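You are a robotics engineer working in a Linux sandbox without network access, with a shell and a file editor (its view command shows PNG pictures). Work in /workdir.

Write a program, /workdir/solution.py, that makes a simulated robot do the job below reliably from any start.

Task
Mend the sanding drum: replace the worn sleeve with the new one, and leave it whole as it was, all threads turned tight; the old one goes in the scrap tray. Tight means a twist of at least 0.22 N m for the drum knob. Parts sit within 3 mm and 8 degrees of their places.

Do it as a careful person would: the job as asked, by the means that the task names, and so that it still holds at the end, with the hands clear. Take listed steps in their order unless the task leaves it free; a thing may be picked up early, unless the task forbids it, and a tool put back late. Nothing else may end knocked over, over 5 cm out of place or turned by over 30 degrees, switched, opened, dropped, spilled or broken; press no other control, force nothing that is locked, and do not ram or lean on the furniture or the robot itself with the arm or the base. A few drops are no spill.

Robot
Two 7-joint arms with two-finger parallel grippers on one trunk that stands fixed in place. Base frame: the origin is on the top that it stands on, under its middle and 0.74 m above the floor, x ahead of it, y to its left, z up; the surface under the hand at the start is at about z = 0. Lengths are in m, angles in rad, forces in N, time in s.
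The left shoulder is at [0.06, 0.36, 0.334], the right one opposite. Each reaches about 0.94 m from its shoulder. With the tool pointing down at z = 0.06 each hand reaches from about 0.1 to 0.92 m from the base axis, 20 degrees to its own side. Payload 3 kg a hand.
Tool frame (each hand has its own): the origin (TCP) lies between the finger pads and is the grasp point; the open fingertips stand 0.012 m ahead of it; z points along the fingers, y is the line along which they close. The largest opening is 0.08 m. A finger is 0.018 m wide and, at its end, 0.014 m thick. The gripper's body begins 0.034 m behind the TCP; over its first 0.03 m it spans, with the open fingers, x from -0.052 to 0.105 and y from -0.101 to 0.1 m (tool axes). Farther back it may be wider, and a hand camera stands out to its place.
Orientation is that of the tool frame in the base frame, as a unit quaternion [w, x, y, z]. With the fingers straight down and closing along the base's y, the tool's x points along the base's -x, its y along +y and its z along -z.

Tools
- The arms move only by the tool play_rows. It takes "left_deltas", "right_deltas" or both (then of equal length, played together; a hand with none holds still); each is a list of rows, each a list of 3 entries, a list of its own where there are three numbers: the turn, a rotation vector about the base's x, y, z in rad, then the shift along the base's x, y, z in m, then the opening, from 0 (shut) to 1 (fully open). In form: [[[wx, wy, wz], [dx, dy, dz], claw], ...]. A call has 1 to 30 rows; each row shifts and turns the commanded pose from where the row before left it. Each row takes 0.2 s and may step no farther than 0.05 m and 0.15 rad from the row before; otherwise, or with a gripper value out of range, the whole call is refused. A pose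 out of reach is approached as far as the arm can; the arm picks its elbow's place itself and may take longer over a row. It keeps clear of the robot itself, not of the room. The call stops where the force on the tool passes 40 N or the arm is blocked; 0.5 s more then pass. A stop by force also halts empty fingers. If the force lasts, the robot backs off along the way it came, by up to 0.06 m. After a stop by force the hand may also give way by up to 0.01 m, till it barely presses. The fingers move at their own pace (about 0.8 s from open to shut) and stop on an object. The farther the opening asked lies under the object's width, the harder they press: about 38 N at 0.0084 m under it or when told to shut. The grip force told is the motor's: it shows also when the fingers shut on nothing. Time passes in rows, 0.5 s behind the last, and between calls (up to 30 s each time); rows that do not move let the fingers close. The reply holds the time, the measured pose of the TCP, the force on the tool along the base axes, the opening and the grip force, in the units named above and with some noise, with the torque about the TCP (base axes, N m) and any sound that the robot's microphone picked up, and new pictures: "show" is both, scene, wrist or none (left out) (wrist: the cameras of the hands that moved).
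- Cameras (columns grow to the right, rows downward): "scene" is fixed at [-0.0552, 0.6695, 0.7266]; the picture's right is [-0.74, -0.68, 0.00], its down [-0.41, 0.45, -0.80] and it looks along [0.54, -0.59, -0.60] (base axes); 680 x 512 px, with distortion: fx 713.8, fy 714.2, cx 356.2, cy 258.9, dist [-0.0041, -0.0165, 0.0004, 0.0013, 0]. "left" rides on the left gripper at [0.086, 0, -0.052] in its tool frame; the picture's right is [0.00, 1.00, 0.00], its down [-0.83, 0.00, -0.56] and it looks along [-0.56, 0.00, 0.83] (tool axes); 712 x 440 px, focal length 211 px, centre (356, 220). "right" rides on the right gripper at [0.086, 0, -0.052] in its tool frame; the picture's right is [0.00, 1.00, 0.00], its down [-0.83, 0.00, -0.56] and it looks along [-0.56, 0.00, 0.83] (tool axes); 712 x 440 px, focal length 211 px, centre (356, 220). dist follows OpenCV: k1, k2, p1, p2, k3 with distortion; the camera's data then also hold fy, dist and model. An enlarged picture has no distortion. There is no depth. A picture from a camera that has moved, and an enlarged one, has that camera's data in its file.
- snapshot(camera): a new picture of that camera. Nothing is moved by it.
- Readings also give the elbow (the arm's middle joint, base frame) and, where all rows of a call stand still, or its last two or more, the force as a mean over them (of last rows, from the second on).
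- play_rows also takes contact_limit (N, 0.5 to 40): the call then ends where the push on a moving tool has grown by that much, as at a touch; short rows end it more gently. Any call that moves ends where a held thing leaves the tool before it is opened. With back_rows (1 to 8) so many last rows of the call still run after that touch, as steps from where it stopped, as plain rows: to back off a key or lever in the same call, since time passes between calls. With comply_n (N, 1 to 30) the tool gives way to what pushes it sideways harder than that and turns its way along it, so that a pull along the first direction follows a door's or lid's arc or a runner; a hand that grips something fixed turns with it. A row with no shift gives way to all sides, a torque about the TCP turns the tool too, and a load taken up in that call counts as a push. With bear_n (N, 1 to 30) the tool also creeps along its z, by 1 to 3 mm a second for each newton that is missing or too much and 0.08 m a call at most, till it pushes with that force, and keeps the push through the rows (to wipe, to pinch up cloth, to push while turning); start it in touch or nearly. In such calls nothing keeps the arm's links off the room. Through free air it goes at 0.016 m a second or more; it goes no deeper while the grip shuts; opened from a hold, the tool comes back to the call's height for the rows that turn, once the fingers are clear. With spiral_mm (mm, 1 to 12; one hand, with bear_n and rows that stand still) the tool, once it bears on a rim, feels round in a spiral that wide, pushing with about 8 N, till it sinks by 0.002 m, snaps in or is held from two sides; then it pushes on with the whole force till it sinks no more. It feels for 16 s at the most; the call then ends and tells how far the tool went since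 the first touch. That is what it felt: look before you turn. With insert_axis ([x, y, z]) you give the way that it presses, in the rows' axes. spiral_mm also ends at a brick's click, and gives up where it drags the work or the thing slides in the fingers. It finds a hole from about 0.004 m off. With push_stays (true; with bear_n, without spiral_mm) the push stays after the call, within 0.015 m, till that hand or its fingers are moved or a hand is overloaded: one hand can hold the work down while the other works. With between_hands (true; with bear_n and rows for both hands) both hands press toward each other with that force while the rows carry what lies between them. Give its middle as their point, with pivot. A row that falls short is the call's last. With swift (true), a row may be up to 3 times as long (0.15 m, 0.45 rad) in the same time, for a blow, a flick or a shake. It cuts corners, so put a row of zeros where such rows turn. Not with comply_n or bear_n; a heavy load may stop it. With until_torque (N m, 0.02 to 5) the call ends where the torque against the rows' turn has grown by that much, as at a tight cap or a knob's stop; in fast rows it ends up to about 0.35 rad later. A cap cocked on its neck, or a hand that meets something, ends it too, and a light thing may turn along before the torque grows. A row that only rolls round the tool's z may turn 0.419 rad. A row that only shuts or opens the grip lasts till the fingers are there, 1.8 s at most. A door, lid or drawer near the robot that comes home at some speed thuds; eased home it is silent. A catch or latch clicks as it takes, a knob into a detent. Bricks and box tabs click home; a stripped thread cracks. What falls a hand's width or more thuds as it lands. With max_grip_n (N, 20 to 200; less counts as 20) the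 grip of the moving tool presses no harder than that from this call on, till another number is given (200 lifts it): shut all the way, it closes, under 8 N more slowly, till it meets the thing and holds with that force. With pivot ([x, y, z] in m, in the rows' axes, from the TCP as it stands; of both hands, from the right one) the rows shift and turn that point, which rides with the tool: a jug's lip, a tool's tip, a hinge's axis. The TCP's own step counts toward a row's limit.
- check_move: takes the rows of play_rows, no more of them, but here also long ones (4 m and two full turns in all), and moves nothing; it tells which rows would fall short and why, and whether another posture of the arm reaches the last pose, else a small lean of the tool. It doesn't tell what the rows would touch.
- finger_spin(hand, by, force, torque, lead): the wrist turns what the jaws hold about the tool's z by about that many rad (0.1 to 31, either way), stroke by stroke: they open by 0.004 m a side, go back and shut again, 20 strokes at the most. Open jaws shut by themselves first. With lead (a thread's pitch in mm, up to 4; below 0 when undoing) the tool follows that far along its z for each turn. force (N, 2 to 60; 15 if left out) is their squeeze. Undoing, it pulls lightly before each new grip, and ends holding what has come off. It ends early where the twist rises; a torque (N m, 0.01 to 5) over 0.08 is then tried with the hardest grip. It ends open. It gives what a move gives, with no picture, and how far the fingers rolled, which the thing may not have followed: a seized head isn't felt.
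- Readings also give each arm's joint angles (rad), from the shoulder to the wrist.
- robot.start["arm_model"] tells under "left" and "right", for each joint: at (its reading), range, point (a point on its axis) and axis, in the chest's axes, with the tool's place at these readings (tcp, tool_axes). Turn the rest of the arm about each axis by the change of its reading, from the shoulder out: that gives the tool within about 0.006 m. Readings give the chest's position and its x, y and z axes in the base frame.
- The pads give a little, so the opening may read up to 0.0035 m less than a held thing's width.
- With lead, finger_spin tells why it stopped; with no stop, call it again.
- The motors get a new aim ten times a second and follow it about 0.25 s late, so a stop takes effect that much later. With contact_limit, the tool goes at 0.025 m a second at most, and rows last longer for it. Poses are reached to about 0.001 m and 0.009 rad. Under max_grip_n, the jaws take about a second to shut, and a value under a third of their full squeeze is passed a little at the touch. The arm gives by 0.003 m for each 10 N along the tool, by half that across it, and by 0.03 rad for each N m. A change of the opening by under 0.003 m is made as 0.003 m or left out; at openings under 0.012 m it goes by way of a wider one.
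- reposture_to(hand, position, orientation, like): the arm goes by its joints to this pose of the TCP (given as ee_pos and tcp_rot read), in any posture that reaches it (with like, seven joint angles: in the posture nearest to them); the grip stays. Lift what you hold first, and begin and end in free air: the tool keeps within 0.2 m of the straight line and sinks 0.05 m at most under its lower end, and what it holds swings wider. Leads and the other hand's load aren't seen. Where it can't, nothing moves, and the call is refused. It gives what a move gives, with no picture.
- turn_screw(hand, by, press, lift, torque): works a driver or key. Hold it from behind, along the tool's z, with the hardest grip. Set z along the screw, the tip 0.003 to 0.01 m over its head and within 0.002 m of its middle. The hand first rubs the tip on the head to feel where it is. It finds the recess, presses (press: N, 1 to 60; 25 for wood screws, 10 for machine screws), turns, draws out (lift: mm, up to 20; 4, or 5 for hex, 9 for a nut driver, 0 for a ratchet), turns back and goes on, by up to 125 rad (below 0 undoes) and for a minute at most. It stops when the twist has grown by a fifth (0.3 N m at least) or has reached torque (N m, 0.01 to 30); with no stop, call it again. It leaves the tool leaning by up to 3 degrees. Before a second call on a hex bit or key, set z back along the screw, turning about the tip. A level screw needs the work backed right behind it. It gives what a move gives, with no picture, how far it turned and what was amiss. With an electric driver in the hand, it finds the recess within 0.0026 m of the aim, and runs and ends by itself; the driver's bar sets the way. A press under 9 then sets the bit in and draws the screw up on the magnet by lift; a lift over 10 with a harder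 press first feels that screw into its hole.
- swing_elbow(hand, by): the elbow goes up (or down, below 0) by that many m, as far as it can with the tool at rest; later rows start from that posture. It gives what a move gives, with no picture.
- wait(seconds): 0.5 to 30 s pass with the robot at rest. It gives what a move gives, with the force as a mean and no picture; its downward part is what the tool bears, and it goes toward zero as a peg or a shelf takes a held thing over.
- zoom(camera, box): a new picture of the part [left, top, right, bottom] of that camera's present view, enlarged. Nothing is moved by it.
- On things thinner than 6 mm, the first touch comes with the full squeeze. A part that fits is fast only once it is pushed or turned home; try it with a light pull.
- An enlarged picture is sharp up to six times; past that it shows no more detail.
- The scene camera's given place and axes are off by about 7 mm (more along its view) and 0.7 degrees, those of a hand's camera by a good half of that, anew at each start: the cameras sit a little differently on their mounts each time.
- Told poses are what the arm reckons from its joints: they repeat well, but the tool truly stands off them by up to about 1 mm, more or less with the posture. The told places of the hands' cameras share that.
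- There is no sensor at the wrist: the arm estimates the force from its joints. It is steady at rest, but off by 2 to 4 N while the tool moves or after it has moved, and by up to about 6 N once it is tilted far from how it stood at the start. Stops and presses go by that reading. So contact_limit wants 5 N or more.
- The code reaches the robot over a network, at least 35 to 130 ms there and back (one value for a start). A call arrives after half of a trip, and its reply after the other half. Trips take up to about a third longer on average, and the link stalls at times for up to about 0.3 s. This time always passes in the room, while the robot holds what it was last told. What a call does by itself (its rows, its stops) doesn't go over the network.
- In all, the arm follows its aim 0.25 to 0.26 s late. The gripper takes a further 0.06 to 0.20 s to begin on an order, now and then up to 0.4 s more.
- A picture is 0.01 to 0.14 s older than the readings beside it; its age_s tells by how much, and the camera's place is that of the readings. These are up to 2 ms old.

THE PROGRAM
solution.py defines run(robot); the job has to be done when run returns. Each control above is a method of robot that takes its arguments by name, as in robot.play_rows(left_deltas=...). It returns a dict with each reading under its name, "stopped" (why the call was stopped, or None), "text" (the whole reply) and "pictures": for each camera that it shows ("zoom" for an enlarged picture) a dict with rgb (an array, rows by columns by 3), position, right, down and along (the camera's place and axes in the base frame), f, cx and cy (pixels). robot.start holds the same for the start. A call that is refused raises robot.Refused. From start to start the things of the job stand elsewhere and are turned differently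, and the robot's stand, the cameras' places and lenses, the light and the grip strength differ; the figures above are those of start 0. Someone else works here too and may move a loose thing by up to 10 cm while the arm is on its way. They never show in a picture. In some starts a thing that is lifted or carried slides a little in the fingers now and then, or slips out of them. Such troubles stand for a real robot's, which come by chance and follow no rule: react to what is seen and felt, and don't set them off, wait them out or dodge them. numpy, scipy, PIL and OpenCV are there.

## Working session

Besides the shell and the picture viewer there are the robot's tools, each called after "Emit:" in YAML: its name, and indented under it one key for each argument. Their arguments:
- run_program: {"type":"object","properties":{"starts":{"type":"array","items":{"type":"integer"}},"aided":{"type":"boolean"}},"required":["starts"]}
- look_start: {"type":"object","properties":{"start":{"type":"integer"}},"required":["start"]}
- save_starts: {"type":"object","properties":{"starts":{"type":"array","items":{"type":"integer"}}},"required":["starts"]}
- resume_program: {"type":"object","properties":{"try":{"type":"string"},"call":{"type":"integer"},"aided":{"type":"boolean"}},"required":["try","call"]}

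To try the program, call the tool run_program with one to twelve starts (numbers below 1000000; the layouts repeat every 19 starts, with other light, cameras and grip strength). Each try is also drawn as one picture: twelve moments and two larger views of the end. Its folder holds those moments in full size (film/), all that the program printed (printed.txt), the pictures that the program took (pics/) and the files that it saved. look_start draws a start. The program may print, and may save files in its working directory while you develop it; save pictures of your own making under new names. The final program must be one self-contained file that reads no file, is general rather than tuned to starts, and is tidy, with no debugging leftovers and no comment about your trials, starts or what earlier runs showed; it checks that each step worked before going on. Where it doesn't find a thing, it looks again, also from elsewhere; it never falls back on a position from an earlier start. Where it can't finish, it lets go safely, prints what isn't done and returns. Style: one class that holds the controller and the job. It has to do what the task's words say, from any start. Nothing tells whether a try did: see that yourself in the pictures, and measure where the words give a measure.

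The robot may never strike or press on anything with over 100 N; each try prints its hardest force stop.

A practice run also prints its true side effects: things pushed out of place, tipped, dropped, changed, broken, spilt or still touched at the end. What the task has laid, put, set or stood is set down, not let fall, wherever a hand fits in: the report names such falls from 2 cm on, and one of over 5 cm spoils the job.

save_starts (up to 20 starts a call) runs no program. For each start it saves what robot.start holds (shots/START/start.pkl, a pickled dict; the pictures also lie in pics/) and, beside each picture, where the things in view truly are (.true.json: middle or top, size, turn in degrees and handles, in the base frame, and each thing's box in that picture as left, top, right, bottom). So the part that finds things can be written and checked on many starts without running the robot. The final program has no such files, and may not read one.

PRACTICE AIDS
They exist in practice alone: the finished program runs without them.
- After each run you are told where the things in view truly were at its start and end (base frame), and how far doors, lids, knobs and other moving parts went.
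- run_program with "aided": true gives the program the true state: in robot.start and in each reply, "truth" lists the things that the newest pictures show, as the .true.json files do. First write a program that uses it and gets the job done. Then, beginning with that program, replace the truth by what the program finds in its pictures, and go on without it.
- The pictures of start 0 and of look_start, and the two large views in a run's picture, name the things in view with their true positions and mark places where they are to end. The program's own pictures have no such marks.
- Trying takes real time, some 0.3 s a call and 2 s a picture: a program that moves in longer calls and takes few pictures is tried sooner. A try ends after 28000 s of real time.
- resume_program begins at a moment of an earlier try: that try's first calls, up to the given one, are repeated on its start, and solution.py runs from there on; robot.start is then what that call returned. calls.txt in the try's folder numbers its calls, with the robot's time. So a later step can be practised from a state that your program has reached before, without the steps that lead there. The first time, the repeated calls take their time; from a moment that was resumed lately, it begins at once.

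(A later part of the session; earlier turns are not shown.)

Emit:
run_program:
  starts: [4001,4002,4003,4004,4005,4006,4007,4008,4009,4010,4011,4012]

```text
start 4001: the program ran to its end; ended at 834 s after 352 calls; force stops 0; side effects: none; picture: runs/050_start4001/film.png
truly, at the start (base frame, m): sanding drum middle [0.369, -0.077, 0.075], turned -58.0 degrees; new sleeve middle [0.366, 0.093, 0.021], turned -157.0 degrees; clamp disc middle [0.369, -0.077, 0.132], turned -58.0 degrees; drum knob middle [0.369, -0.077, 0.154], turned -58.0 degrees; worn sleeve middle [0.369, -0.077, 0.09], turned -58.0 degrees; scrap tray top [0.296, -0.313, 0.004], turned 78.0 degrees; leaflet middle [0.6, -0.007, 0.133], turned -90.0 degrees; spares board middle [0.301, 0.242, 0.012], turned -111.0 degrees; scrap tray middle [0.296, -0.313, 0.018], turned -102.0 degrees
truly, at the end (base frame, m): sanding drum middle [0.368, -0.079, 0.075], turned -57.0 degrees; new sleeve middle [0.369, -0.079, 0.09], turned -115.0 degrees; clamp disc middle [0.368, -0.079, 0.132], turned 17.0 degrees; drum knob middle [0.368, -0.079, 0.154], turned 137.0 degrees; worn sleeve middle [0.296, -0.312, 0.042], turned -57.0 degrees; scrap tray top [0.296, -0.313, 0.004], turned 78.0 degrees; scrap tray middle [0.296, -0.313, 0.018], turned -102.0 degrees
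The drum is mended.

start 4002: the program ran to its end; ended at 843 s after 400 calls; force stops 0; side effects: none; picture: runs/050_start4002/film.png
truly, at the start (base frame, m): sanding drum middle [0.235, 0.035, 0.075], turned -73.0 degrees; new sleeve middle [0.341, 0.091, 0.021], turned -127.0 degrees; clamp disc middle [0.235, 0.035, 0.132], turned -73.0 degrees; drum knob middle [0.235, 0.035, 0.154], turned -73.0 degrees; worn sleeve middle [0.235, 0.035, 0.09], turned -73.0 degrees; scrap tray top [0.333, -0.227, 0.004], turned 103.0 degrees; leaflet middle [0.535, 0.069, 0.133], turned -92.0 degrees; scrap tray middle [0.333, -0.227, 0.018], turned -77.0 degrees; spares board middle [0.299, 0.284, 0.012], turned -96.0 degrees
truly, at the end (base frame, m): sanding drum middle [0.235, 0.033, 0.075], turned -73.0 degrees; new sleeve middle [0.235, 0.033, 0.09], turned 70.0 degrees; clamp disc middle [0.235, 0.032, 0.132], turned -96.0 degrees; drum knob middle [0.235, 0.033, 0.154], turned 82.0 degrees; worn sleeve middle [0.335, -0.228, 0.042], turned 84.0 degrees; scrap tray top [0.333, -0.227, 0.004], turned 103.0 degrees; spares board middle [0.299, 0.284, 0.012], turned -96.0 degrees
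The drum is mended.

start 4003: the program ran to its end; ended at 779 s after 364 calls; force stops 0; side effects: none; picture: runs/050_start4003/film.png
truly, at the start (base frame, m): sanding drum middle [0.301, 0.018, 0.075], turned -25.0 degrees; new sleeve middle [0.349, 0.24, 0.047], turned -120.0 degrees; clamp disc middle [0.301, 0.018, 0.132], turned -25.0 degrees; drum knob middle [0.301, 0.018, 0.154], turned -25.0 degrees; worn sleeve middle [0.301, 0.018, 0.09], turned -25.0 degrees; scrap tray top [0.309, -0.229, 0.004], turned 54.0 degrees; spares board middle [0.339, 0.286, 0.012], turned -98.0 degrees; leaflet middle [0.568, 0.064, 0.133], turned -84.0 degrees; scrap tray middle [0.309, -0.229, 0.018], turned -126.0 degrees
truly, at the end (base frame, m): sanding drum middle [0.3, 0.017, 0.075], turned -25.0 degrees; new sleeve middle [0.3, 0.017, 0.09], turned -120.0 degrees; clamp disc middle [0.3, 0.017, 0.132], turned -166.0 degrees; drum knob middle [0.3, 0.017, 0.154], turned -34.0 degrees; worn sleeve middle [0.312, -0.232, 0.042], turned 14.0 degrees; scrap tray top [0.309, -0.23, 0.004], turned 54.0 degrees; spares board middle [0.339, 0.286, 0.012], turned -98.0 degrees
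The drum is mended.

start 4004: the program ran to its end; ended at 755 s after 345 calls; force stops 0; side effects: none; picture: runs/050_start4004/film.png
truly, at the start (base frame, m): sanding drum middle [0.328, -0.018, 0.075], turned -74.0 degrees; new sleeve middle [0.331, 0.235, 0.047], turned -171.0 degrees; clamp disc middle [0.328, -0.018, 0.132], turned -74.0 degrees; drum knob middle [0.328, -0.018, 0.154], turned -74.0 degrees; worn sleeve middle [0.328, -0.018, 0.09], turned -74.0 degrees; scrap tray top [0.341, -0.225, 0.004], turned 68.0 degrees; scrap tray middle [0.341, -0.225, 0.018], turned -112.0 degrees; spares board middle [0.343, 0.28, 0.012], turned -86.0 degrees; leaflet middle [0.608, 0.035, 0.133], turned -87.0 degrees
truly, at the end (base frame, m): sanding drum middle [0.326, -0.016, 0.075], turned -75.0 degrees; worn sleeve middle [0.341, -0.228, 0.042], turned -22.0 degrees; scrap tray top [0.341, -0.226, 0.004], turned 68.0 degrees
The drum is mended.

start 4005: the program ran to its end; ended at 783 s after 328 calls; force stops 0; side effects: none; picture: runs/050_start4005/film.png
truly, at the start (base frame, m): sanding drum middle [0.33, 0.007, 0.075], turned -121.0 degrees; new sleeve middle [0.319, 0.213, 0.047], turned 20.0 degrees; clamp disc middle [0.33, 0.007, 0.132], turned -121.0 degrees; drum knob middle [0.33, 0.007, 0.154], turned -121.0 degrees; worn sleeve middle [0.33, 0.007, 0.09], turned -121.0 degrees; scrap tray top [0.331, -0.221, 0.004], turned 76.0 degrees; spares board middle [0.312, 0.268, 0.012], turned -91.0 degrees; leaflet middle [0.58, 0.082, 0.133], turned -88.0 degrees; scrap tray middle [0.331, -0.221, 0.018], turned -104.0 degrees
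truly, at the end (base frame, m): sanding drum middle [0.324, 0.006, 0.075], turned -119.0 degrees; worn sleeve middle [0.332, -0.22, 0.042], turned -99.0 degrees; scrap tray top [0.332, -0.222, 0.004], turned 76.0 degrees
The drum is mended.

start 4006: the program ran to its end; ended at 744 s after 339 calls; force stops 0; side effects: none; picture: runs/050_start4006/film.png
truly, at the start (base frame, m): sanding drum middle [0.247, 0.098, 0.075], turned -116.0 degrees; new sleeve middle [0.334, 0.298, 0.047], turned -174.0 degrees; clamp disc middle [0.247, 0.098, 0.132], turned -116.0 degrees; drum knob middle [0.247, 0.098, 0.154], turned -116.0 degrees; worn sleeve middle [0.247, 0.098, 0.09], turned -116.0 degrees; scrap tray top [0.373, -0.211, 0.004], turned 81.0 degrees; leaflet middle [0.593, 0.181, 0.133], turned -76.0 degrees; spares board middle [0.327, 0.31, 0.012], turned -85.0 degrees
truly, at the end (base frame, m): sanding drum middle [0.243, 0.09, 0.075], turned -116.0 degrees; new sleeve middle [0.243, 0.09, 0.09], turned -159.0 degrees; clamp disc middle [0.243, 0.091, 0.132], turned -83.0 degrees; drum knob middle [0.243, 0.09, 0.154], turned 143.0 degrees; worn sleeve middle [0.373, -0.212, 0.042], turned -167.0 degrees; scrap tray top [0.373, -0.211, 0.004], turned 81.0 degrees; spares board middle [0.327, 0.31, 0.012], turned -85.0 degrees
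The drum is mended.

start 4007: the program ran to its end; ended at 782 s after 373 calls; force stops 0; side effects: none; picture: runs/050_start4007/film.png
truly, at the start (base frame, m): sanding drum middle [0.359, 0.028, 0.075], turned -55.0 degrees; new sleeve middle [0.315, 0.217, 0.047], turned -171.0 degrees; clamp disc middle [0.359, 0.028, 0.132], turned -55.0 degrees; drum knob middle [0.359, 0.028, 0.154], turned -55.0 degrees; worn sleeve middle [0.359, 0.028, 0.09], turned -55.0 degrees; scrap tray top [0.35, -0.241, 0.004], turned 112.0 degrees; scrap tray middle [0.35, -0.241, 0.018], turned -68.0 degrees; spares board middle [0.299, 0.268, 0.012], turned -77.0 degrees; leaflet middle [0.605, 0.048, 0.133], turned -89.0 degrees
truly, at the end (base frame, m): sanding drum middle [0.358, 0.025, 0.075], turned -55.0 degrees; new sleeve middle [0.358, 0.025, 0.09], turned -79.0 degrees; clamp disc middle [0.357, 0.025, 0.132], turned 8.0 degrees; drum knob middle [0.358, 0.025, 0.154], turned -43.0 degrees; worn sleeve middle [0.349, -0.243, 0.042], turned -98.0 degrees; scrap tray top [0.35, -0.241, 0.004], turned 112.0 degrees
The drum is mended.

start 4008: the program ran to its end; ended at 799 s after 383 calls; force stops 0; side effects: none; picture: runs/050_start4008/film.png
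truly, at the start (base frame, m): sanding drum middle [0.423, 0.055, 0.075], turned -65.0 degrees; new sleeve middle [0.359, 0.174, 0.021], turned -176.0 degrees; clamp disc middle [0.423, 0.055, 0.132], turned -65.0 degrees; drum knob middle [0.423, 0.055, 0.154], turned -65.0 degrees; worn sleeve middle [0.423, 0.055, 0.09], turned -65.0 degrees; scrap tray top [0.369, -0.168, 0.004], turned 103.0 degrees; scrap tray middle [0.369, -0.168, 0.018], turned -77.0 degrees; spares board middle [0.35, 0.319, 0.012], turned -88.0 degrees; leaflet middle [0.636, 0.119, 0.133], turned -94.0 degrees
truly, at the end (base frame, m): sanding drum middle [0.423, 0.054, 0.075], turned -64.0 degrees; new sleeve middle [0.423, 0.054, 0.09], turned -139.0 degrees; clamp disc middle [0.423, 0.055, 0.132], turned -60.0 degrees; drum knob middle [0.423, 0.054, 0.154], turned 57.0 degrees; worn sleeve middle [0.372, -0.167, 0.042], turned -8.0 degrees; scrap tray top [0.37, -0.168, 0.004], turned 103.0 degrees; spares board middle [0.35, 0.319, 0.012], turned -88.0 degrees
The drum is mended.

start 4009: the program ran to its end; ended at 757 s after 360 calls; force stops 0; side effects: none; picture: runs/050_start4009/film.png
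truly, at the start (base frame, m): sanding drum middle [0.337, 0.106, 0.075], turned -105.0 degrees; new sleeve middle [0.43, 0.374, 0.047], turned -113.0 degrees; clamp disc middle [0.337, 0.106, 0.132], turned -105.0 degrees; drum knob middle [0.337, 0.106, 0.154], turned -105.0 degrees; worn sleeve middle [0.337, 0.106, 0.09], turned -105.0 degrees; scrap tray top [0.329, -0.14, 0.004], turned 90.0 degrees; leaflet middle [0.571, -0.002, 0.133], turned -98.0 degrees; spares board middle [0.343, 0.373, 0.012], turned -116.0 degrees; scrap tray middle [0.329, -0.14, 0.018], turned -90.0 degrees
truly, at the end (base frame, m): sanding drum middle [0.336, 0.105, 0.075], turned -105.0 degrees; new sleeve middle [0.336, 0.105, 0.09], turned -159.0 degrees; clamp disc middle [0.336, 0.105, 0.132], turned 120.0 degrees; drum knob middle [0.336, 0.105, 0.154], turned -68.0 degrees; worn sleeve middle [0.328, -0.14, 0.042], turned -14.0 degrees; scrap tray top [0.329, -0.14, 0.004], turned 90.0 degrees; spares board middle [0.343, 0.373, 0.012], turned -116.0 degrees
The drum is mended.

start 4010: the program ran to its end; ended at 817 s after 365 calls; force stops 0; side effects: none; picture: runs/050_start4010/film.png
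truly, at the start (base frame, m): sanding drum middle [0.311, -0.015, 0.075], turned -76.0 degrees; new sleeve middle [0.333, 0.236, 0.047], turned 69.0 degrees; clamp disc middle [0.311, -0.015, 0.132], turned -76.0 degrees; drum knob middle [0.311, -0.015, 0.154], turned -76.0 degrees; worn sleeve middle [0.311, -0.015, 0.09], turned -76.0 degrees; scrap tray top [0.299, -0.303, 0.004], turned 73.0 degrees; leaflet middle [0.541, 0.077, 0.133], turned -99.0 degrees; scrap tray middle [0.299, -0.303, 0.018], turned -107.0 degrees; spares board middle [0.297, 0.246, 0.012], turned -90.0 degrees
truly, at the end (base frame, m): sanding drum middle [0.312, -0.019, 0.075], turned -76.0 degrees; new sleeve middle [0.312, -0.019, 0.09], turned -42.0 degrees; clamp disc middle [0.312, -0.019, 0.132], turned 65.0 degrees; drum knob middle [0.312, -0.019, 0.154], turned 145.0 degrees; worn sleeve middle [0.317, -0.284, 0.042], turned 157.0 degrees; scrap tray top [0.3, -0.303, 0.004], turned 73.0 degrees; scrap tray middle [0.3, -0.303, 0.018], turned -107.0 degrees
The drum is mended.

start 4011: the program ran to its end; ended at 827 s after 392 calls; force stops 0; side effects: none; picture: runs/050_start4011/film.png
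truly, at the start (base frame, m): sanding drum middle [0.261, -0.011, 0.075], turned -113.0 degrees; new sleeve middle [0.427, 0.17, 0.021], turned -87.0 degrees; clamp disc middle [0.261, -0.011, 0.132], turned -113.0 degrees; drum knob middle [0.261, -0.011, 0.154], turned -113.0 degrees; worn sleeve middle [0.261, -0.011, 0.09], turned -113.0 degrees; scrap tray top [0.319, -0.254, 0.004], turned 97.0 degrees; spares board middle [0.276, 0.224, 0.012], turned -83.0 degrees; leaflet middle [0.551, -0.088, 0.133], turned -88.0 degrees; scrap tray middle [0.319, -0.254, 0.018], turned -83.0 degrees
truly, at the end (base frame, m): sanding drum middle [0.26, -0.011, 0.075], turned -113.0 degrees; new sleeve middle [0.26, -0.011, 0.09], turned 56.0 degrees; clamp disc middle [0.26, -0.011, 0.132], turned -130.0 degrees; drum knob middle [0.26, -0.011, 0.154], turned -29.0 degrees; worn sleeve middle [0.32, -0.256, 0.042], turned 163.0 degrees; scrap tray top [0.319, -0.255, 0.004], turned 97.0 degrees
The drum is mended.

start 4012: the program ran to its end; ended at 779 s after 352 calls; force stops 0; side effects: none; picture: runs/050_start4012/film.png
truly, at the start (base frame, m): sanding drum middle [0.33, 0.022, 0.075], turned -111.0 degrees; new sleeve middle [0.293, 0.261, 0.047], turned -169.0 degrees; clamp disc middle [0.33, 0.022, 0.132], turned -111.0 degrees; drum knob middle [0.33, 0.022, 0.154], turned -111.0 degrees; worn sleeve middle [0.33, 0.022, 0.09], turned -111.0 degrees; scrap tray top [0.343, -0.244, 0.004], turned 88.0 degrees; leaflet middle [0.563, 0.036, 0.133], turned -84.0 degrees; scrap tray middle [0.343, -0.244, 0.018], turned -92.0 degrees; spares board middle [0.321, 0.263, 0.012], turned -97.0 degrees
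truly, at the end (base frame, m): sanding drum middle [0.329, 0.022, 0.075], turned -111.0 degrees; new sleeve middle [0.329, 0.021, 0.09], turned 41.0 degrees; clamp disc middle [0.329, 0.021, 0.132], turned 134.0 degrees; drum knob middle [0.329, 0.022, 0.154], turned 103.0 degrees; worn sleeve middle [0.344, -0.244, 0.042], turned 149.0 degrees; scrap tray top [0.343, -0.245, 0.004], turned 88.0 degrees
The drum is mended.
```

```bash
cd /workdir && sed -i 's/ *$//' dev/main.py && cp dev/main.py solution.py && wc -l solution.py && sed -n 1,420p solution.py
```

```text
1207 solution.py
"""Mend a sanding drum: swap its worn sleeve for the new one and screw it together again.

Poses are 4x4 matrices in the base frame. A part's pose lies at its middle, with z along its axis.
"""
from functools import partial
from itertools import product
from types import SimpleNamespace

import cv2
import numpy as np
from scipy.optimize import least_squares
from scipy.spatial import cKDTree
from scipy.spatial.transform import Rotation

X, Y, Z = np.eye(3)
DOWN = np.diag([-1.0, 1.0, -1.0])
SIDE = {'left': 1, 'right': -1}
KNOB, DISC, WORN, NEW, SPINDLE = 'knob', 'clamp disc', 'worn sleeve', 'new sleeve', 'spindle'
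LEAFLET, BASE, TRAY, BOARD = 'leaflet', 'drum base', 'scrap tray', 'spares board'
DRUM, TABLE = 'drum', 'table'

# prisms: (radius, depth of six lobes, low z, high z, radius of a ring on the end faces)
# seat: height of the middle on the drum; perches: (offset, height, tilt) at which it may get caught there
# grasp: z of the grasp point; squeeze: most grip force
# rests: (tilt at rest, greatest tilt from which it falls there); hue: least share of its own colour
SLEEVE = dict(prisms=[(0.021, 0, -0.038, 0.038, 0.0193)], seat=0.09, grasp=0.031, squeeze=20,
              perches=[(0, 0.163, 0), (0.01, 0.159, 0.25), (0.022, 0.154, 0.55)], rests=[(0, 0.2), (np.pi / 2, np.pi)])
PARTS = {
    KNOB: SimpleNamespace(prisms=[(0.0171, 0.0028, 0.0045, 0.0185, 0.007), (0.009, 0, -0.0185, 0.0045, 0.004)],
                          seat=0.1545, perches=[(0, 0.1685, 0)], grasp=0.0115, squeeze=200, hue=0.3,
                          rests=[(0, 0.12), (1.25, 1.85), (np.pi, np.pi)]),
    DISC: SimpleNamespace(prisms=[(0.0217, 0, -0.004, 0.004, 0.0048)], seat=0.132, grasp=0.0092, squeeze=200, hue=0.45,
                          perches=[(0, 0.149, 0), (0.008, 0.148, 0.5), (0.012, 0.148, 1), (0.016, 0.149, 1.55)],
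                          rests=[(0, 0.9), (np.pi / 2, np.pi / 2)]),
    WORN: SimpleNamespace(hue=0.33, **SLEEVE),
    NEW: SimpleNamespace(hue=0.05, **SLEEVE),
    SPINDLE: SimpleNamespace(prisms=[(0.004, 0, 0.025, 0.0495, 0.003), (0.019, 0, -0.048, 0.025, 0.0173)],
                             seat=0.1, perches=[], hue=0.4, rests=[]),
}
# Length, width and height; of the leaflet, the strip along its foot.
FIXTURES = {LEAFLET: (0.45, 0.04, 0), BASE: (0.17, 0.11, 0.012), TRAY: (0.15, 0.12, 0.035), BOARD: (0.16, 0.16, 0.009)}
TRAY_FLOOR = 0.004
STUD_TOP = 0.15
PITCH_MM = 1.25
TIGHT = 0.35        # twist given to the knob, N m
OPENING = 0.058     # between the open fingers
HOVER = 0.06        # height over a grasp from which the part is looked at
SAG = 0.02          # how far a held part may have slid down in the fingers
NUDGE = 0.06        # length of a push with the fingertip
CRUISE = 0.12       # least height of the TCP on its way
HEADROOM = 0.28     # greatest height of the TCP
BARRED = 100        # cost of a pose that can't be taken
ROUNDS = 16         # most goes at one step of the job
MAYBE, LIKELY, FOUND, SURE = 0.5, 0.6, 0.65, 0.7    # shares of a part's outline that show
SCALE = 4000        # pixels per metre in a close-up
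CELL = 0.004        # cell size of the map of the table


def first(entry):
    return entry[0]


def unit(vector):
    return vector / np.maximum(np.linalg.norm(vector, axis=-1, keepdims=True), 1e-12)


def wrap(angle):
    return (angle + np.pi) % (2 * np.pi) - np.pi


def turn(vector):
    return Rotation.from_rotvec(vector).as_matrix()


def angles(rotation):
    return Rotation.from_matrix(rotation).as_rotvec()


def frame(position, rotation=np.eye(3)):
    pose = np.zeros(np.broadcast_shapes(np.shape(position)[:-1], rotation.shape[:-2]) + (4, 4))
    pose[..., :3, :3], pose[..., :3, 3], pose[..., 3, 3] = rotation, position, 1
    return pose


def apply(pose, points):
    """Points moved by the pose; with several poses, by each of them."""
    if np.ndim(points) == 1:
        return pose[..., :3, :3] @ points + pose[..., :3, 3]
    return points @ np.swapaxes(pose[..., :3, :3], -1, -2) + pose[..., None, :3, 3]


def raised(pose, height):
    return frame(Z * height) @ pose


def tilt(pose):
    return np.arccos(np.clip(pose[..., 2, 2], -1, 1))


def yaw(tool):
    return np.arctan2(-tool[..., 0, 1], tool[..., 1, 1])


def righting(axis):
    """The shortest turn that takes the axis to the vertical."""
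    return turn(unit(np.cross(axis, Z) + 1e-9 * X) * np.arccos(np.clip(axis[2], -1, 1)))


def headings(count, start=0.0):
    return turn(np.outer(start + np.arange(count) * 2 * np.pi / count, Z))


def attitudes(turns, leans):
    """Tool orientations: pointing down, leant about its y by each lean, then turned by each turn."""
    return (turns[:, None] @ turn(np.outer(leans, Y)) @ DOWN).reshape(-1, 3, 3)


def grid(xs, ys, zs):
    return np.array(list(product(xs, ys, zs)), float)


def balls(points, radius):
    return np.c_[points, np.full(len(points), radius)]


MAP = np.stack(np.meshgrid(np.arange(-0.1, 0.76, CELL), np.arange(-0.7, 0.7, CELL), 0, indexing='ij'), -1)[:, :, 0]
# The open hand as balls in the tool frame: fingertips, which may graze, fingers, body, fittings and wrist.
HAND = np.vstack([
    balls(grid((-0.009, 0.009), (-0.043, -0.029, 0.029, 0.043), [0.012]), -0.002),
    balls(grid((-0.009, 0.009), (-0.045, -0.03, 0.03, 0.045), (0, -0.012)), 0.001),
    balls(grid((-0.009, 0.009), (-0.056, 0.056), [-0.024]), 0.001),
    balls(grid((-0.02, 0, 0.02), np.linspace(-0.1, 0.1, 9), [-0.035]), 0.003),
    balls(grid((-0.026, 0.026), np.linspace(-0.1, 0.1, 9), (-0.07, -0.105)), 0.004),
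    balls(grid([-0.052], (-0.025, 0, 0.025), (-0.047, -0.083)), 0.003),
    balls([(0.09, 0, -0.069), (0.05, 0, -0.089)], 0.024),
    balls(grid([0], (-0.065, 0.065), [-0.135]), 0.032),
    balls(grid([0], [0], (-0.14, -0.2, -0.25)), 0.055),
])


class DrumMender:
    """Controller and job. A step that goes wrong raises RuntimeError and is taken up again."""

    def __init__(self, robot):
        self.robot = robot
        self.now = dict(robot.start)
        self.arms = robot.start['arm_model']
        self.random = np.random.default_rng(0)
        self.hand = 'right'
        self.claw = {hand: 1.0 for hand in SIDE}
        self.camera = {hand: self.as_view(robot.start['pictures'][hand], np.linalg.inv(self.tool(hand)))
                       for hand in SIDE}
        self.mount = {hand: np.eye(4) for hand in SIDE}     # correction of each camera's place
        self.wood = {}                                      # colour of the table in each camera
        self.fixtures = {}
        self.parts = {}                                     # poses of the parts that lie at a known place
        self.held = None
        self.hold = None                                    # pose of the held part in the tool frame
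        self.setbacks = 0
        self.failed = {hand: [] for hand in SIDE}           # tool poses that went wrong in this step

    # ------------------------------------------------------------------ readings and arm model

    def call(self, control, **arguments):
        reply = getattr(self.robot, control)(**arguments)
        self.now.update(reply)
        return reply

    def tool(self, hand=None):
        hand = hand or self.hand
        rotation = Rotation.from_quat(np.roll(self.now[hand + '_tcp_rot'], -1)).as_matrix()
        return frame(self.now[hand + '_ee_pos'], rotation)

    def width(self):
        return self.now[self.hand + '_grip_width']

    def shoulder(self, hand):
        return np.add(self.arms[hand]['point'][0], self.now['chest position'])[:2]

    def chain(self, hand, joints):
        """Joint points, joint axes and tool pose for each row of joint angles."""
        arm = self.arms[hand]
        pose = frame(np.tile(self.now['chest position'], (len(joints), 1)))
        points, axes = [], []
        for point, axis, angle in zip(np.array(arm['point']), unit(np.array(arm['axis'])), (joints - arm['at']).T):
            points.append(apply(pose, point))
            axes.append(pose[:, :3, :3] @ axis)
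            rotation = turn(np.outer(angle, axis))
            pose = pose @ frame(point - rotation @ point, rotation)
        return np.stack(points, 1), np.stack(axes, 1), pose @ frame(arm['tcp'], np.transpose(arm['tool_axes']))

    def solve(self, hand, tools, joints=None):
        """Joint angles for the tool poses, elbow up and upper arm unrolled, and whether each is reached."""
        low, high = np.transpose(self.arms[hand]['range'])
        if joints is None:
            bearing = np.angle((apply(tools, -0.2 * Z)[:, :2] - self.shoulder(hand)) @ [1, 1j])
            middle = (low[6] + high[6]) / 2
            joints = np.tile([0, -0.2, 0, 2.3, 0, 1.0, 0], (len(tools), 1))
            joints[:, 0] = -SIDE[hand] * bearing
            joints[:, 6] = middle + wrap(SIDE[hand] * (yaw(tools) - bearing) - middle)
        for _ in range(16):
            points, axes, at = self.chain(hand, joints)
            miss = np.c_[tools[:, :3, 3] - at[:, :3, 3],
                         0.3 * angles(tools[:, :3, :3] @ np.swapaxes(at[:, :3, :3], 1, 2))]
            slope = np.dstack([np.cross(axes, at[:, None, :3, 3] - points), 0.3 * axes])
            slope[:, 2] = 0
            damped = np.swapaxes(slope, 1, 2) @ slope + 1e-4 * np.eye(6)
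            step = (slope @ np.linalg.solve(damped, miss[..., None]))[..., 0]
            joints = np.clip(joints + step / np.maximum(1, np.abs(step).max(1, keepdims=True) / 0.4), low, high)
        return joints, np.linalg.norm(miss, axis=1) < 0.002

    # ------------------------------------------------------------------ room to move

    def leaflet_face(self):
        """Frame at the middle of the leaflet's foot: y out of its face, z up along it."""
        return self.fixtures[LEAFLET] @ frame(Y * FIXTURES[LEAFLET][1] / 2, turn(X * np.pi / 6))

    def obstacles(self, hand):
        """Blocks and cylinders, as (pose, half sizes, whether round)."""
        other = 'left' if hand == 'right' else 'right'
        found = [(frame([*self.shoulder(side), 0]), (0.112, 0.112, 0.42), True) for side in SIDE]
        found += [(np.eye(4), (0.07, 0.07, 0.11), True), (np.eye(4), (0.045, 0.045, 1), True),
                  (frame([*self.shoulder(other), 0.5]), (0.155, 0.155, 0.24), True)]
        if hand == self.hand:       # else the other hand makes way first
            found.append((frame(apply(self.tool(other), -0.14 * Z)), (0.13, 0.13, 0.16), True))
        for name, pose in self.fixtures.items():
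            length, width, height = FIXTURES[name]
            if name == LEAFLET:
                found.append((self.leaflet_face() @ frame([0, -0.1, 0.153]), (length / 2, 0.1, 0.153), False))
                found.append((frame(X * (pose[0, 3] + 1.18)), (1, 2, 2), False))
            elif name == TRAY:
                for side in (-0.5, 0.5):
                    found.append((pose @ frame(X * side * length), (0.004, width / 2, height), False))
                    found.append((pose @ frame(Y * side * width), (length / 2, 0.004, height), False))
            else:
                found.append((pose, (length / 2, width / 2, height), False))
        for name, pose in self.parts.items():
            for radius, lobe, low, high, _ in PARTS[name].prisms:
                half = (radius + lobe, radius + lobe, (high - low) / 2)
                found.append((pose @ frame(Z * (low + high) / 2), half, True))
        return found

    def gaps(self, hand, points):
        """Distances of the points from each obstacle, along a new first axis."""
        gaps = []
        for pose, half, is_round in self.obstacles(hand):
            x, y, z = np.moveaxis(np.abs(apply(np.linalg.inv(pose), points)), -1, 0)
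            if is_round:
                x, y = np.hypot(x, y), 0 * y
            over = np.stack([x - half[0], y - half[1], z - half[2]])
            gaps.append(np.linalg.norm(np.maximum(over, 0), axis=0) + np.minimum(over.max(axis=0), 0))
        return np.array(gaps)

    @staticmethod
    def rims(name):
        """Points round the edges of the part, in its own frame."""
        return np.vstack([headings(24)[:, :, 0] * (radius + lobe / 2) + Z * z
                          for radius, lobe, low, high, _ in PARTS[name].prisms for z in (low, high)])

    def size(self, name):
        return np.linalg.norm(self.rims(name), axis=1).max()

    def foot(self, name, pose):
        """How far the part reaches below its middle."""
        return -np.min(self.rims(name) @ pose[2, :3])

    def rate(self, hand, tools, seeds=None, laden=False, margin=0.1):
        """Cost of each tool pose, by how near it comes to obstacles and joint limits; and its joint angles."""
        joints, reached = self.solve(hand, tools, seeds)
        low, high = np.transpose(self.arms[hand]['range'])
        slack = np.min([*(joints - low).T, *(high - joints).T, joints[:, 3] - 0.35], axis=0)
        fair = reached & (slack > margin) & (tools[:, 2, 3] < HEADROOM + 0.001)
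        costs = np.full(len(tools), 10.0 * BARRED)
        if fair.any():
            load = [balls(apply(self.hold, self.rims(self.held)[::2]) + Z * SAG, 0.002)] if laden else []
            body = np.vstack([HAND, *load])
            links, axes, _ = self.chain(hand, joints[fair])
            elbow, wrist = links[:, 3], links[:, 5]
            forearm = np.stack([wrist - 0.06 * SIDE[hand] * axes[:, 5], wrist, 0.7 * wrist + 0.3 * elbow], 1)
            points = np.hstack([apply(tools[fair], body[:, :3]), forearm])
            gaps = np.vstack([self.gaps(hand, points), points[None, ..., 2]]) - np.r_[body[:, 3], 0.05, 0.065, 0.065]
            gaps = gaps.min(axis=2)
            nearness = np.exp(-np.maximum(gaps, 0) / 0.01).sum(axis=0) + np.exp(-np.maximum(slack[fair], 0) / 0.2)
            costs[fair] = 2 * nearness + 12 * np.clip(0.35 - joints[fair, 5], 0, 0.4) + BARRED * (gaps.min(axis=0) < 0)
        for pose in self.failed[hand]:
            near = np.linalg.norm(tools[:, :2, 3] - pose[:2, 3], axis=1) < 0.05
            costs += 5 * (near & (np.sum(tools[:, :3, :3] * pose[:3, :3], axis=(1, 2)) > 2.8))
        return costs, joints

    def rate_descent(self, hand, tools, height):
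        """Like rate, for poses that are entered from that height above."""
        costs, joints = self.rate(hand, tools)
        for share in (0.5, 1):
            fair = costs < BARRED
            if fair.any():
                higher = self.rate(hand, raised(tools[fair], share * height), joints[fair])[0]
                costs[fair] = np.maximum(costs[fair], higher)
        costs += 1.5 * (np.pi - tilt(tools)) ** 2 + 4 * np.abs(tools[:, 2, 1])
        return costs + self.whim(0.4, len(tools)), joints

    def whim(self, amount, count=None):
        """Random cost that grows with each setback, so that what failed is tried another way."""
        return self.random.uniform(0, amount * self.setbacks, count)

    # ------------------------------------------------------------------ moving

    def play(self, rows, **options):
        """Play (turn, shift) rows with the working hand; tells whether they were stopped."""
        rows = [[list(map(float, spin)), list(map(float, shift)), self.claw[self.hand]] for spin, shift in rows]
        return self.after_move(self.call('play_rows', **{self.hand + '_deltas': rows}, **options))

    def after_move(self, reply):
        stopped = reply['stopped'] or ''
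        if self.held and (self.width() < 0.012 or 'left the tool' in stopped):
            name, self.held = self.held, None
            self.grip(OPENING)
            raise RuntimeError(f'the {name} slipped out of the fingers')
        return bool(stopped)

    def move(self, goal, touch=None):
        """Go straight to the pose. With touch (N) it stops at that push, and tells whether it did."""
        start = self.tool()
        spin, shift = angles(goal[:3, :3] @ start[:3, :3].T), goal[:3, 3] - start[:3, 3]
        count = int(max(np.linalg.norm(shift) / (0.004 if touch else 0.02), np.linalg.norm(spin) / 0.1))
        count = min(count + 1, 30)
        stopped = self.play([(spin / count, shift / count)] * count, **({'contact_limit': touch} if touch else {}))
        if stopped and not touch:
            raise self.failure(goal, 'the hand met something on its way')
        if not stopped and np.linalg.norm(self.tool()[:3, 3] - goal[:3, 3]) > 0.008:
            raise self.failure(goal, 'the hand did not get where it was sent')
        return stopped

    def failure(self, pose, reason):
        self.failed[self.hand].append(pose)
        return RuntimeError(reason)

    def settle(self, goal, touch=None):
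        """Like move, but corrects what the arm falls short."""
        for _ in range(5):
            miss = np.linalg.inv(goal) @ self.tool()
            if np.linalg.norm(miss[:3, 3]) < 0.0007 and np.linalg.norm(angles(miss[:3, :3])) < 0.01:
                break
            if self.move(goal, touch):
                return True
        return False

    def grip(self, opening, **options):
        self.claw[self.hand] = opening / 0.08
        self.play([(0 * Z, 0 * Z)] * 2, **options)

    def sweep(self, goal, share):
        """Level track, tool orientations and joint angles toward the goal, the wrist well out from the shoulder."""
        hand = self.hand
        joints = (1 - share) * self.now[hand + '_joint angles'] + share * self.solve(hand, goal[None])[0]
        rotations = self.chain(hand, joints)[2][:, :3, :3]
        rotations[-1] = goal[:3, :3]
        here, there = (apply(pose, -0.2 * Z)[:2] - self.shoulder(hand) for pose in (self.tool(), goal))
        wrist = here + share * (there - here)
        reach = np.linalg.norm(wrist, axis=1, keepdims=True)
        wrist *= np.maximum(1, min(0.35, *reach[[0, -1], 0]) / reach)
        return self.shoulder(hand) + wrist + 0.2 * rotations[:, :2, 2], rotations, joints

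    def route(self, goal):
        """Poses and joint angles of the best clear way to over the goal, bowed out or in if need be."""
        share = np.linspace(0, 1, 41)[:, None]
        track, rotations, seeds = self.sweep(goal, share)
        for bow in (0, 0.05, -0.05, 0.1):
            options = []
            for least in np.linspace(CRUISE, HEADROOM, 7):
                heights = np.linspace(*np.clip([self.tool()[2, 3], goal[2, 3]], least, HEADROOM), len(track))
                path = frame(np.c_[track, heights] + X * bow * np.sin(np.pi * share), rotations)
                costs, joints = self.rate(self.hand, path, seeds, laden=bool(self.held), margin=-1)
                cramped = np.argmin(costs[:10] >= BARRED)       # a cramped start is left at the greatest height
                price = 40 - 50 * least if cramped else (8 if self.held else 2) * least
                options.append((costs[cramped:].max() + price + self.whim(0.2), path, joints))
            cost, path, joints = min(options, key=first)
            if cost < BARRED:
                return path, joints
        raise self.failure(goal, 'there is no clear way')

    def rise(self, height):
        """Go straight up by the height, or as far as the arm can without swinging its elbow round."""
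        steps = raised(self.tool(), np.linspace(0, height, 12)[:, None])
        reached = self.solve(self.hand, steps, np.tile(self.now[self.hand + '_joint angles'], (len(steps), 1)))[1]
        if abs(height) > 0.003:
            self.move(steps[max(0, np.argmin([*reached, False]) - 1)])

    def travel(self, goal):
        """Go up as far as clears everything, across and down."""
        path, joints = self.route(goal)
        self.rise(path[0, 2, 3] - self.tool()[2, 3])
        length = np.linalg.norm(np.diff(path[:, :3, 3], axis=0), axis=1).sum()
        change = np.abs(joints[-1] - joints[0])
        if length < 0.12 and change[2] < 0.15 and change.max() < 0.5:
            if goal[2, 3] < path[-1, 2, 3] - 0.003:
                self.move(path[-1])
        else:
            count = int(max(length / 0.16, change[2] / 0.25, change[4] / 0.6)) + 1
            for leg in np.array_split(np.arange(1, len(path)), count):
                self.follow(path[leg], joints[leg[-1]])
        self.move(goal)

    def follow(self, path, joints):
        """Go by the joints to the end of the path or, where that is refused, along it."""
        orientation = np.roll(Rotation.from_matrix(path[-1, :3, :3]).as_quat(), 1)
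        try:
            reply = self.call('reposture_to', hand=self.hand, position=path[-1, :3, 3].tolist(),
                              orientation=orientation.tolist(), like=joints.tolist())
        except self.robot.Refused:
            for pose in path[::-5][::-1]:
                self.move(pose)
        else:
            if self.after_move(reply):
                raise self.failure(path[-1], 'the arm was stopped on its way')

    def go_to_best(self, tools, prices):
        costs = self.rate(self.hand, tools, laden=bool(self.held))[0] + prices + self.whim(0.2, len(tools))
        if costs.min() >= BARRED:
            raise RuntimeError('the hand has no room there')
        self.travel(tools[costs.argmin()])
```

```bash
cd /workdir && for d in runs/050_*; do echo "== $d"; cat $d/printed.txt | head -20; done
```

```text
== runs/050_start4001
The drum is mended.
== runs/050_start4002
The drum is mended.
== runs/050_start4003
The drum is mended.
== runs/050_start4004
The drum is mended.
== runs/050_start4005
The drum is mended.
== runs/050_start4006
The drum is mended.
== runs/050_start4007
The drum is mended.
== runs/050_start4008
The drum is mended.
== runs/050_start4009
The drum is mended.
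== runs/050_start4010
The drum is mended.
== runs/050_start4011
The drum is mended.
== runs/050_start4012
The drum is mended.
```

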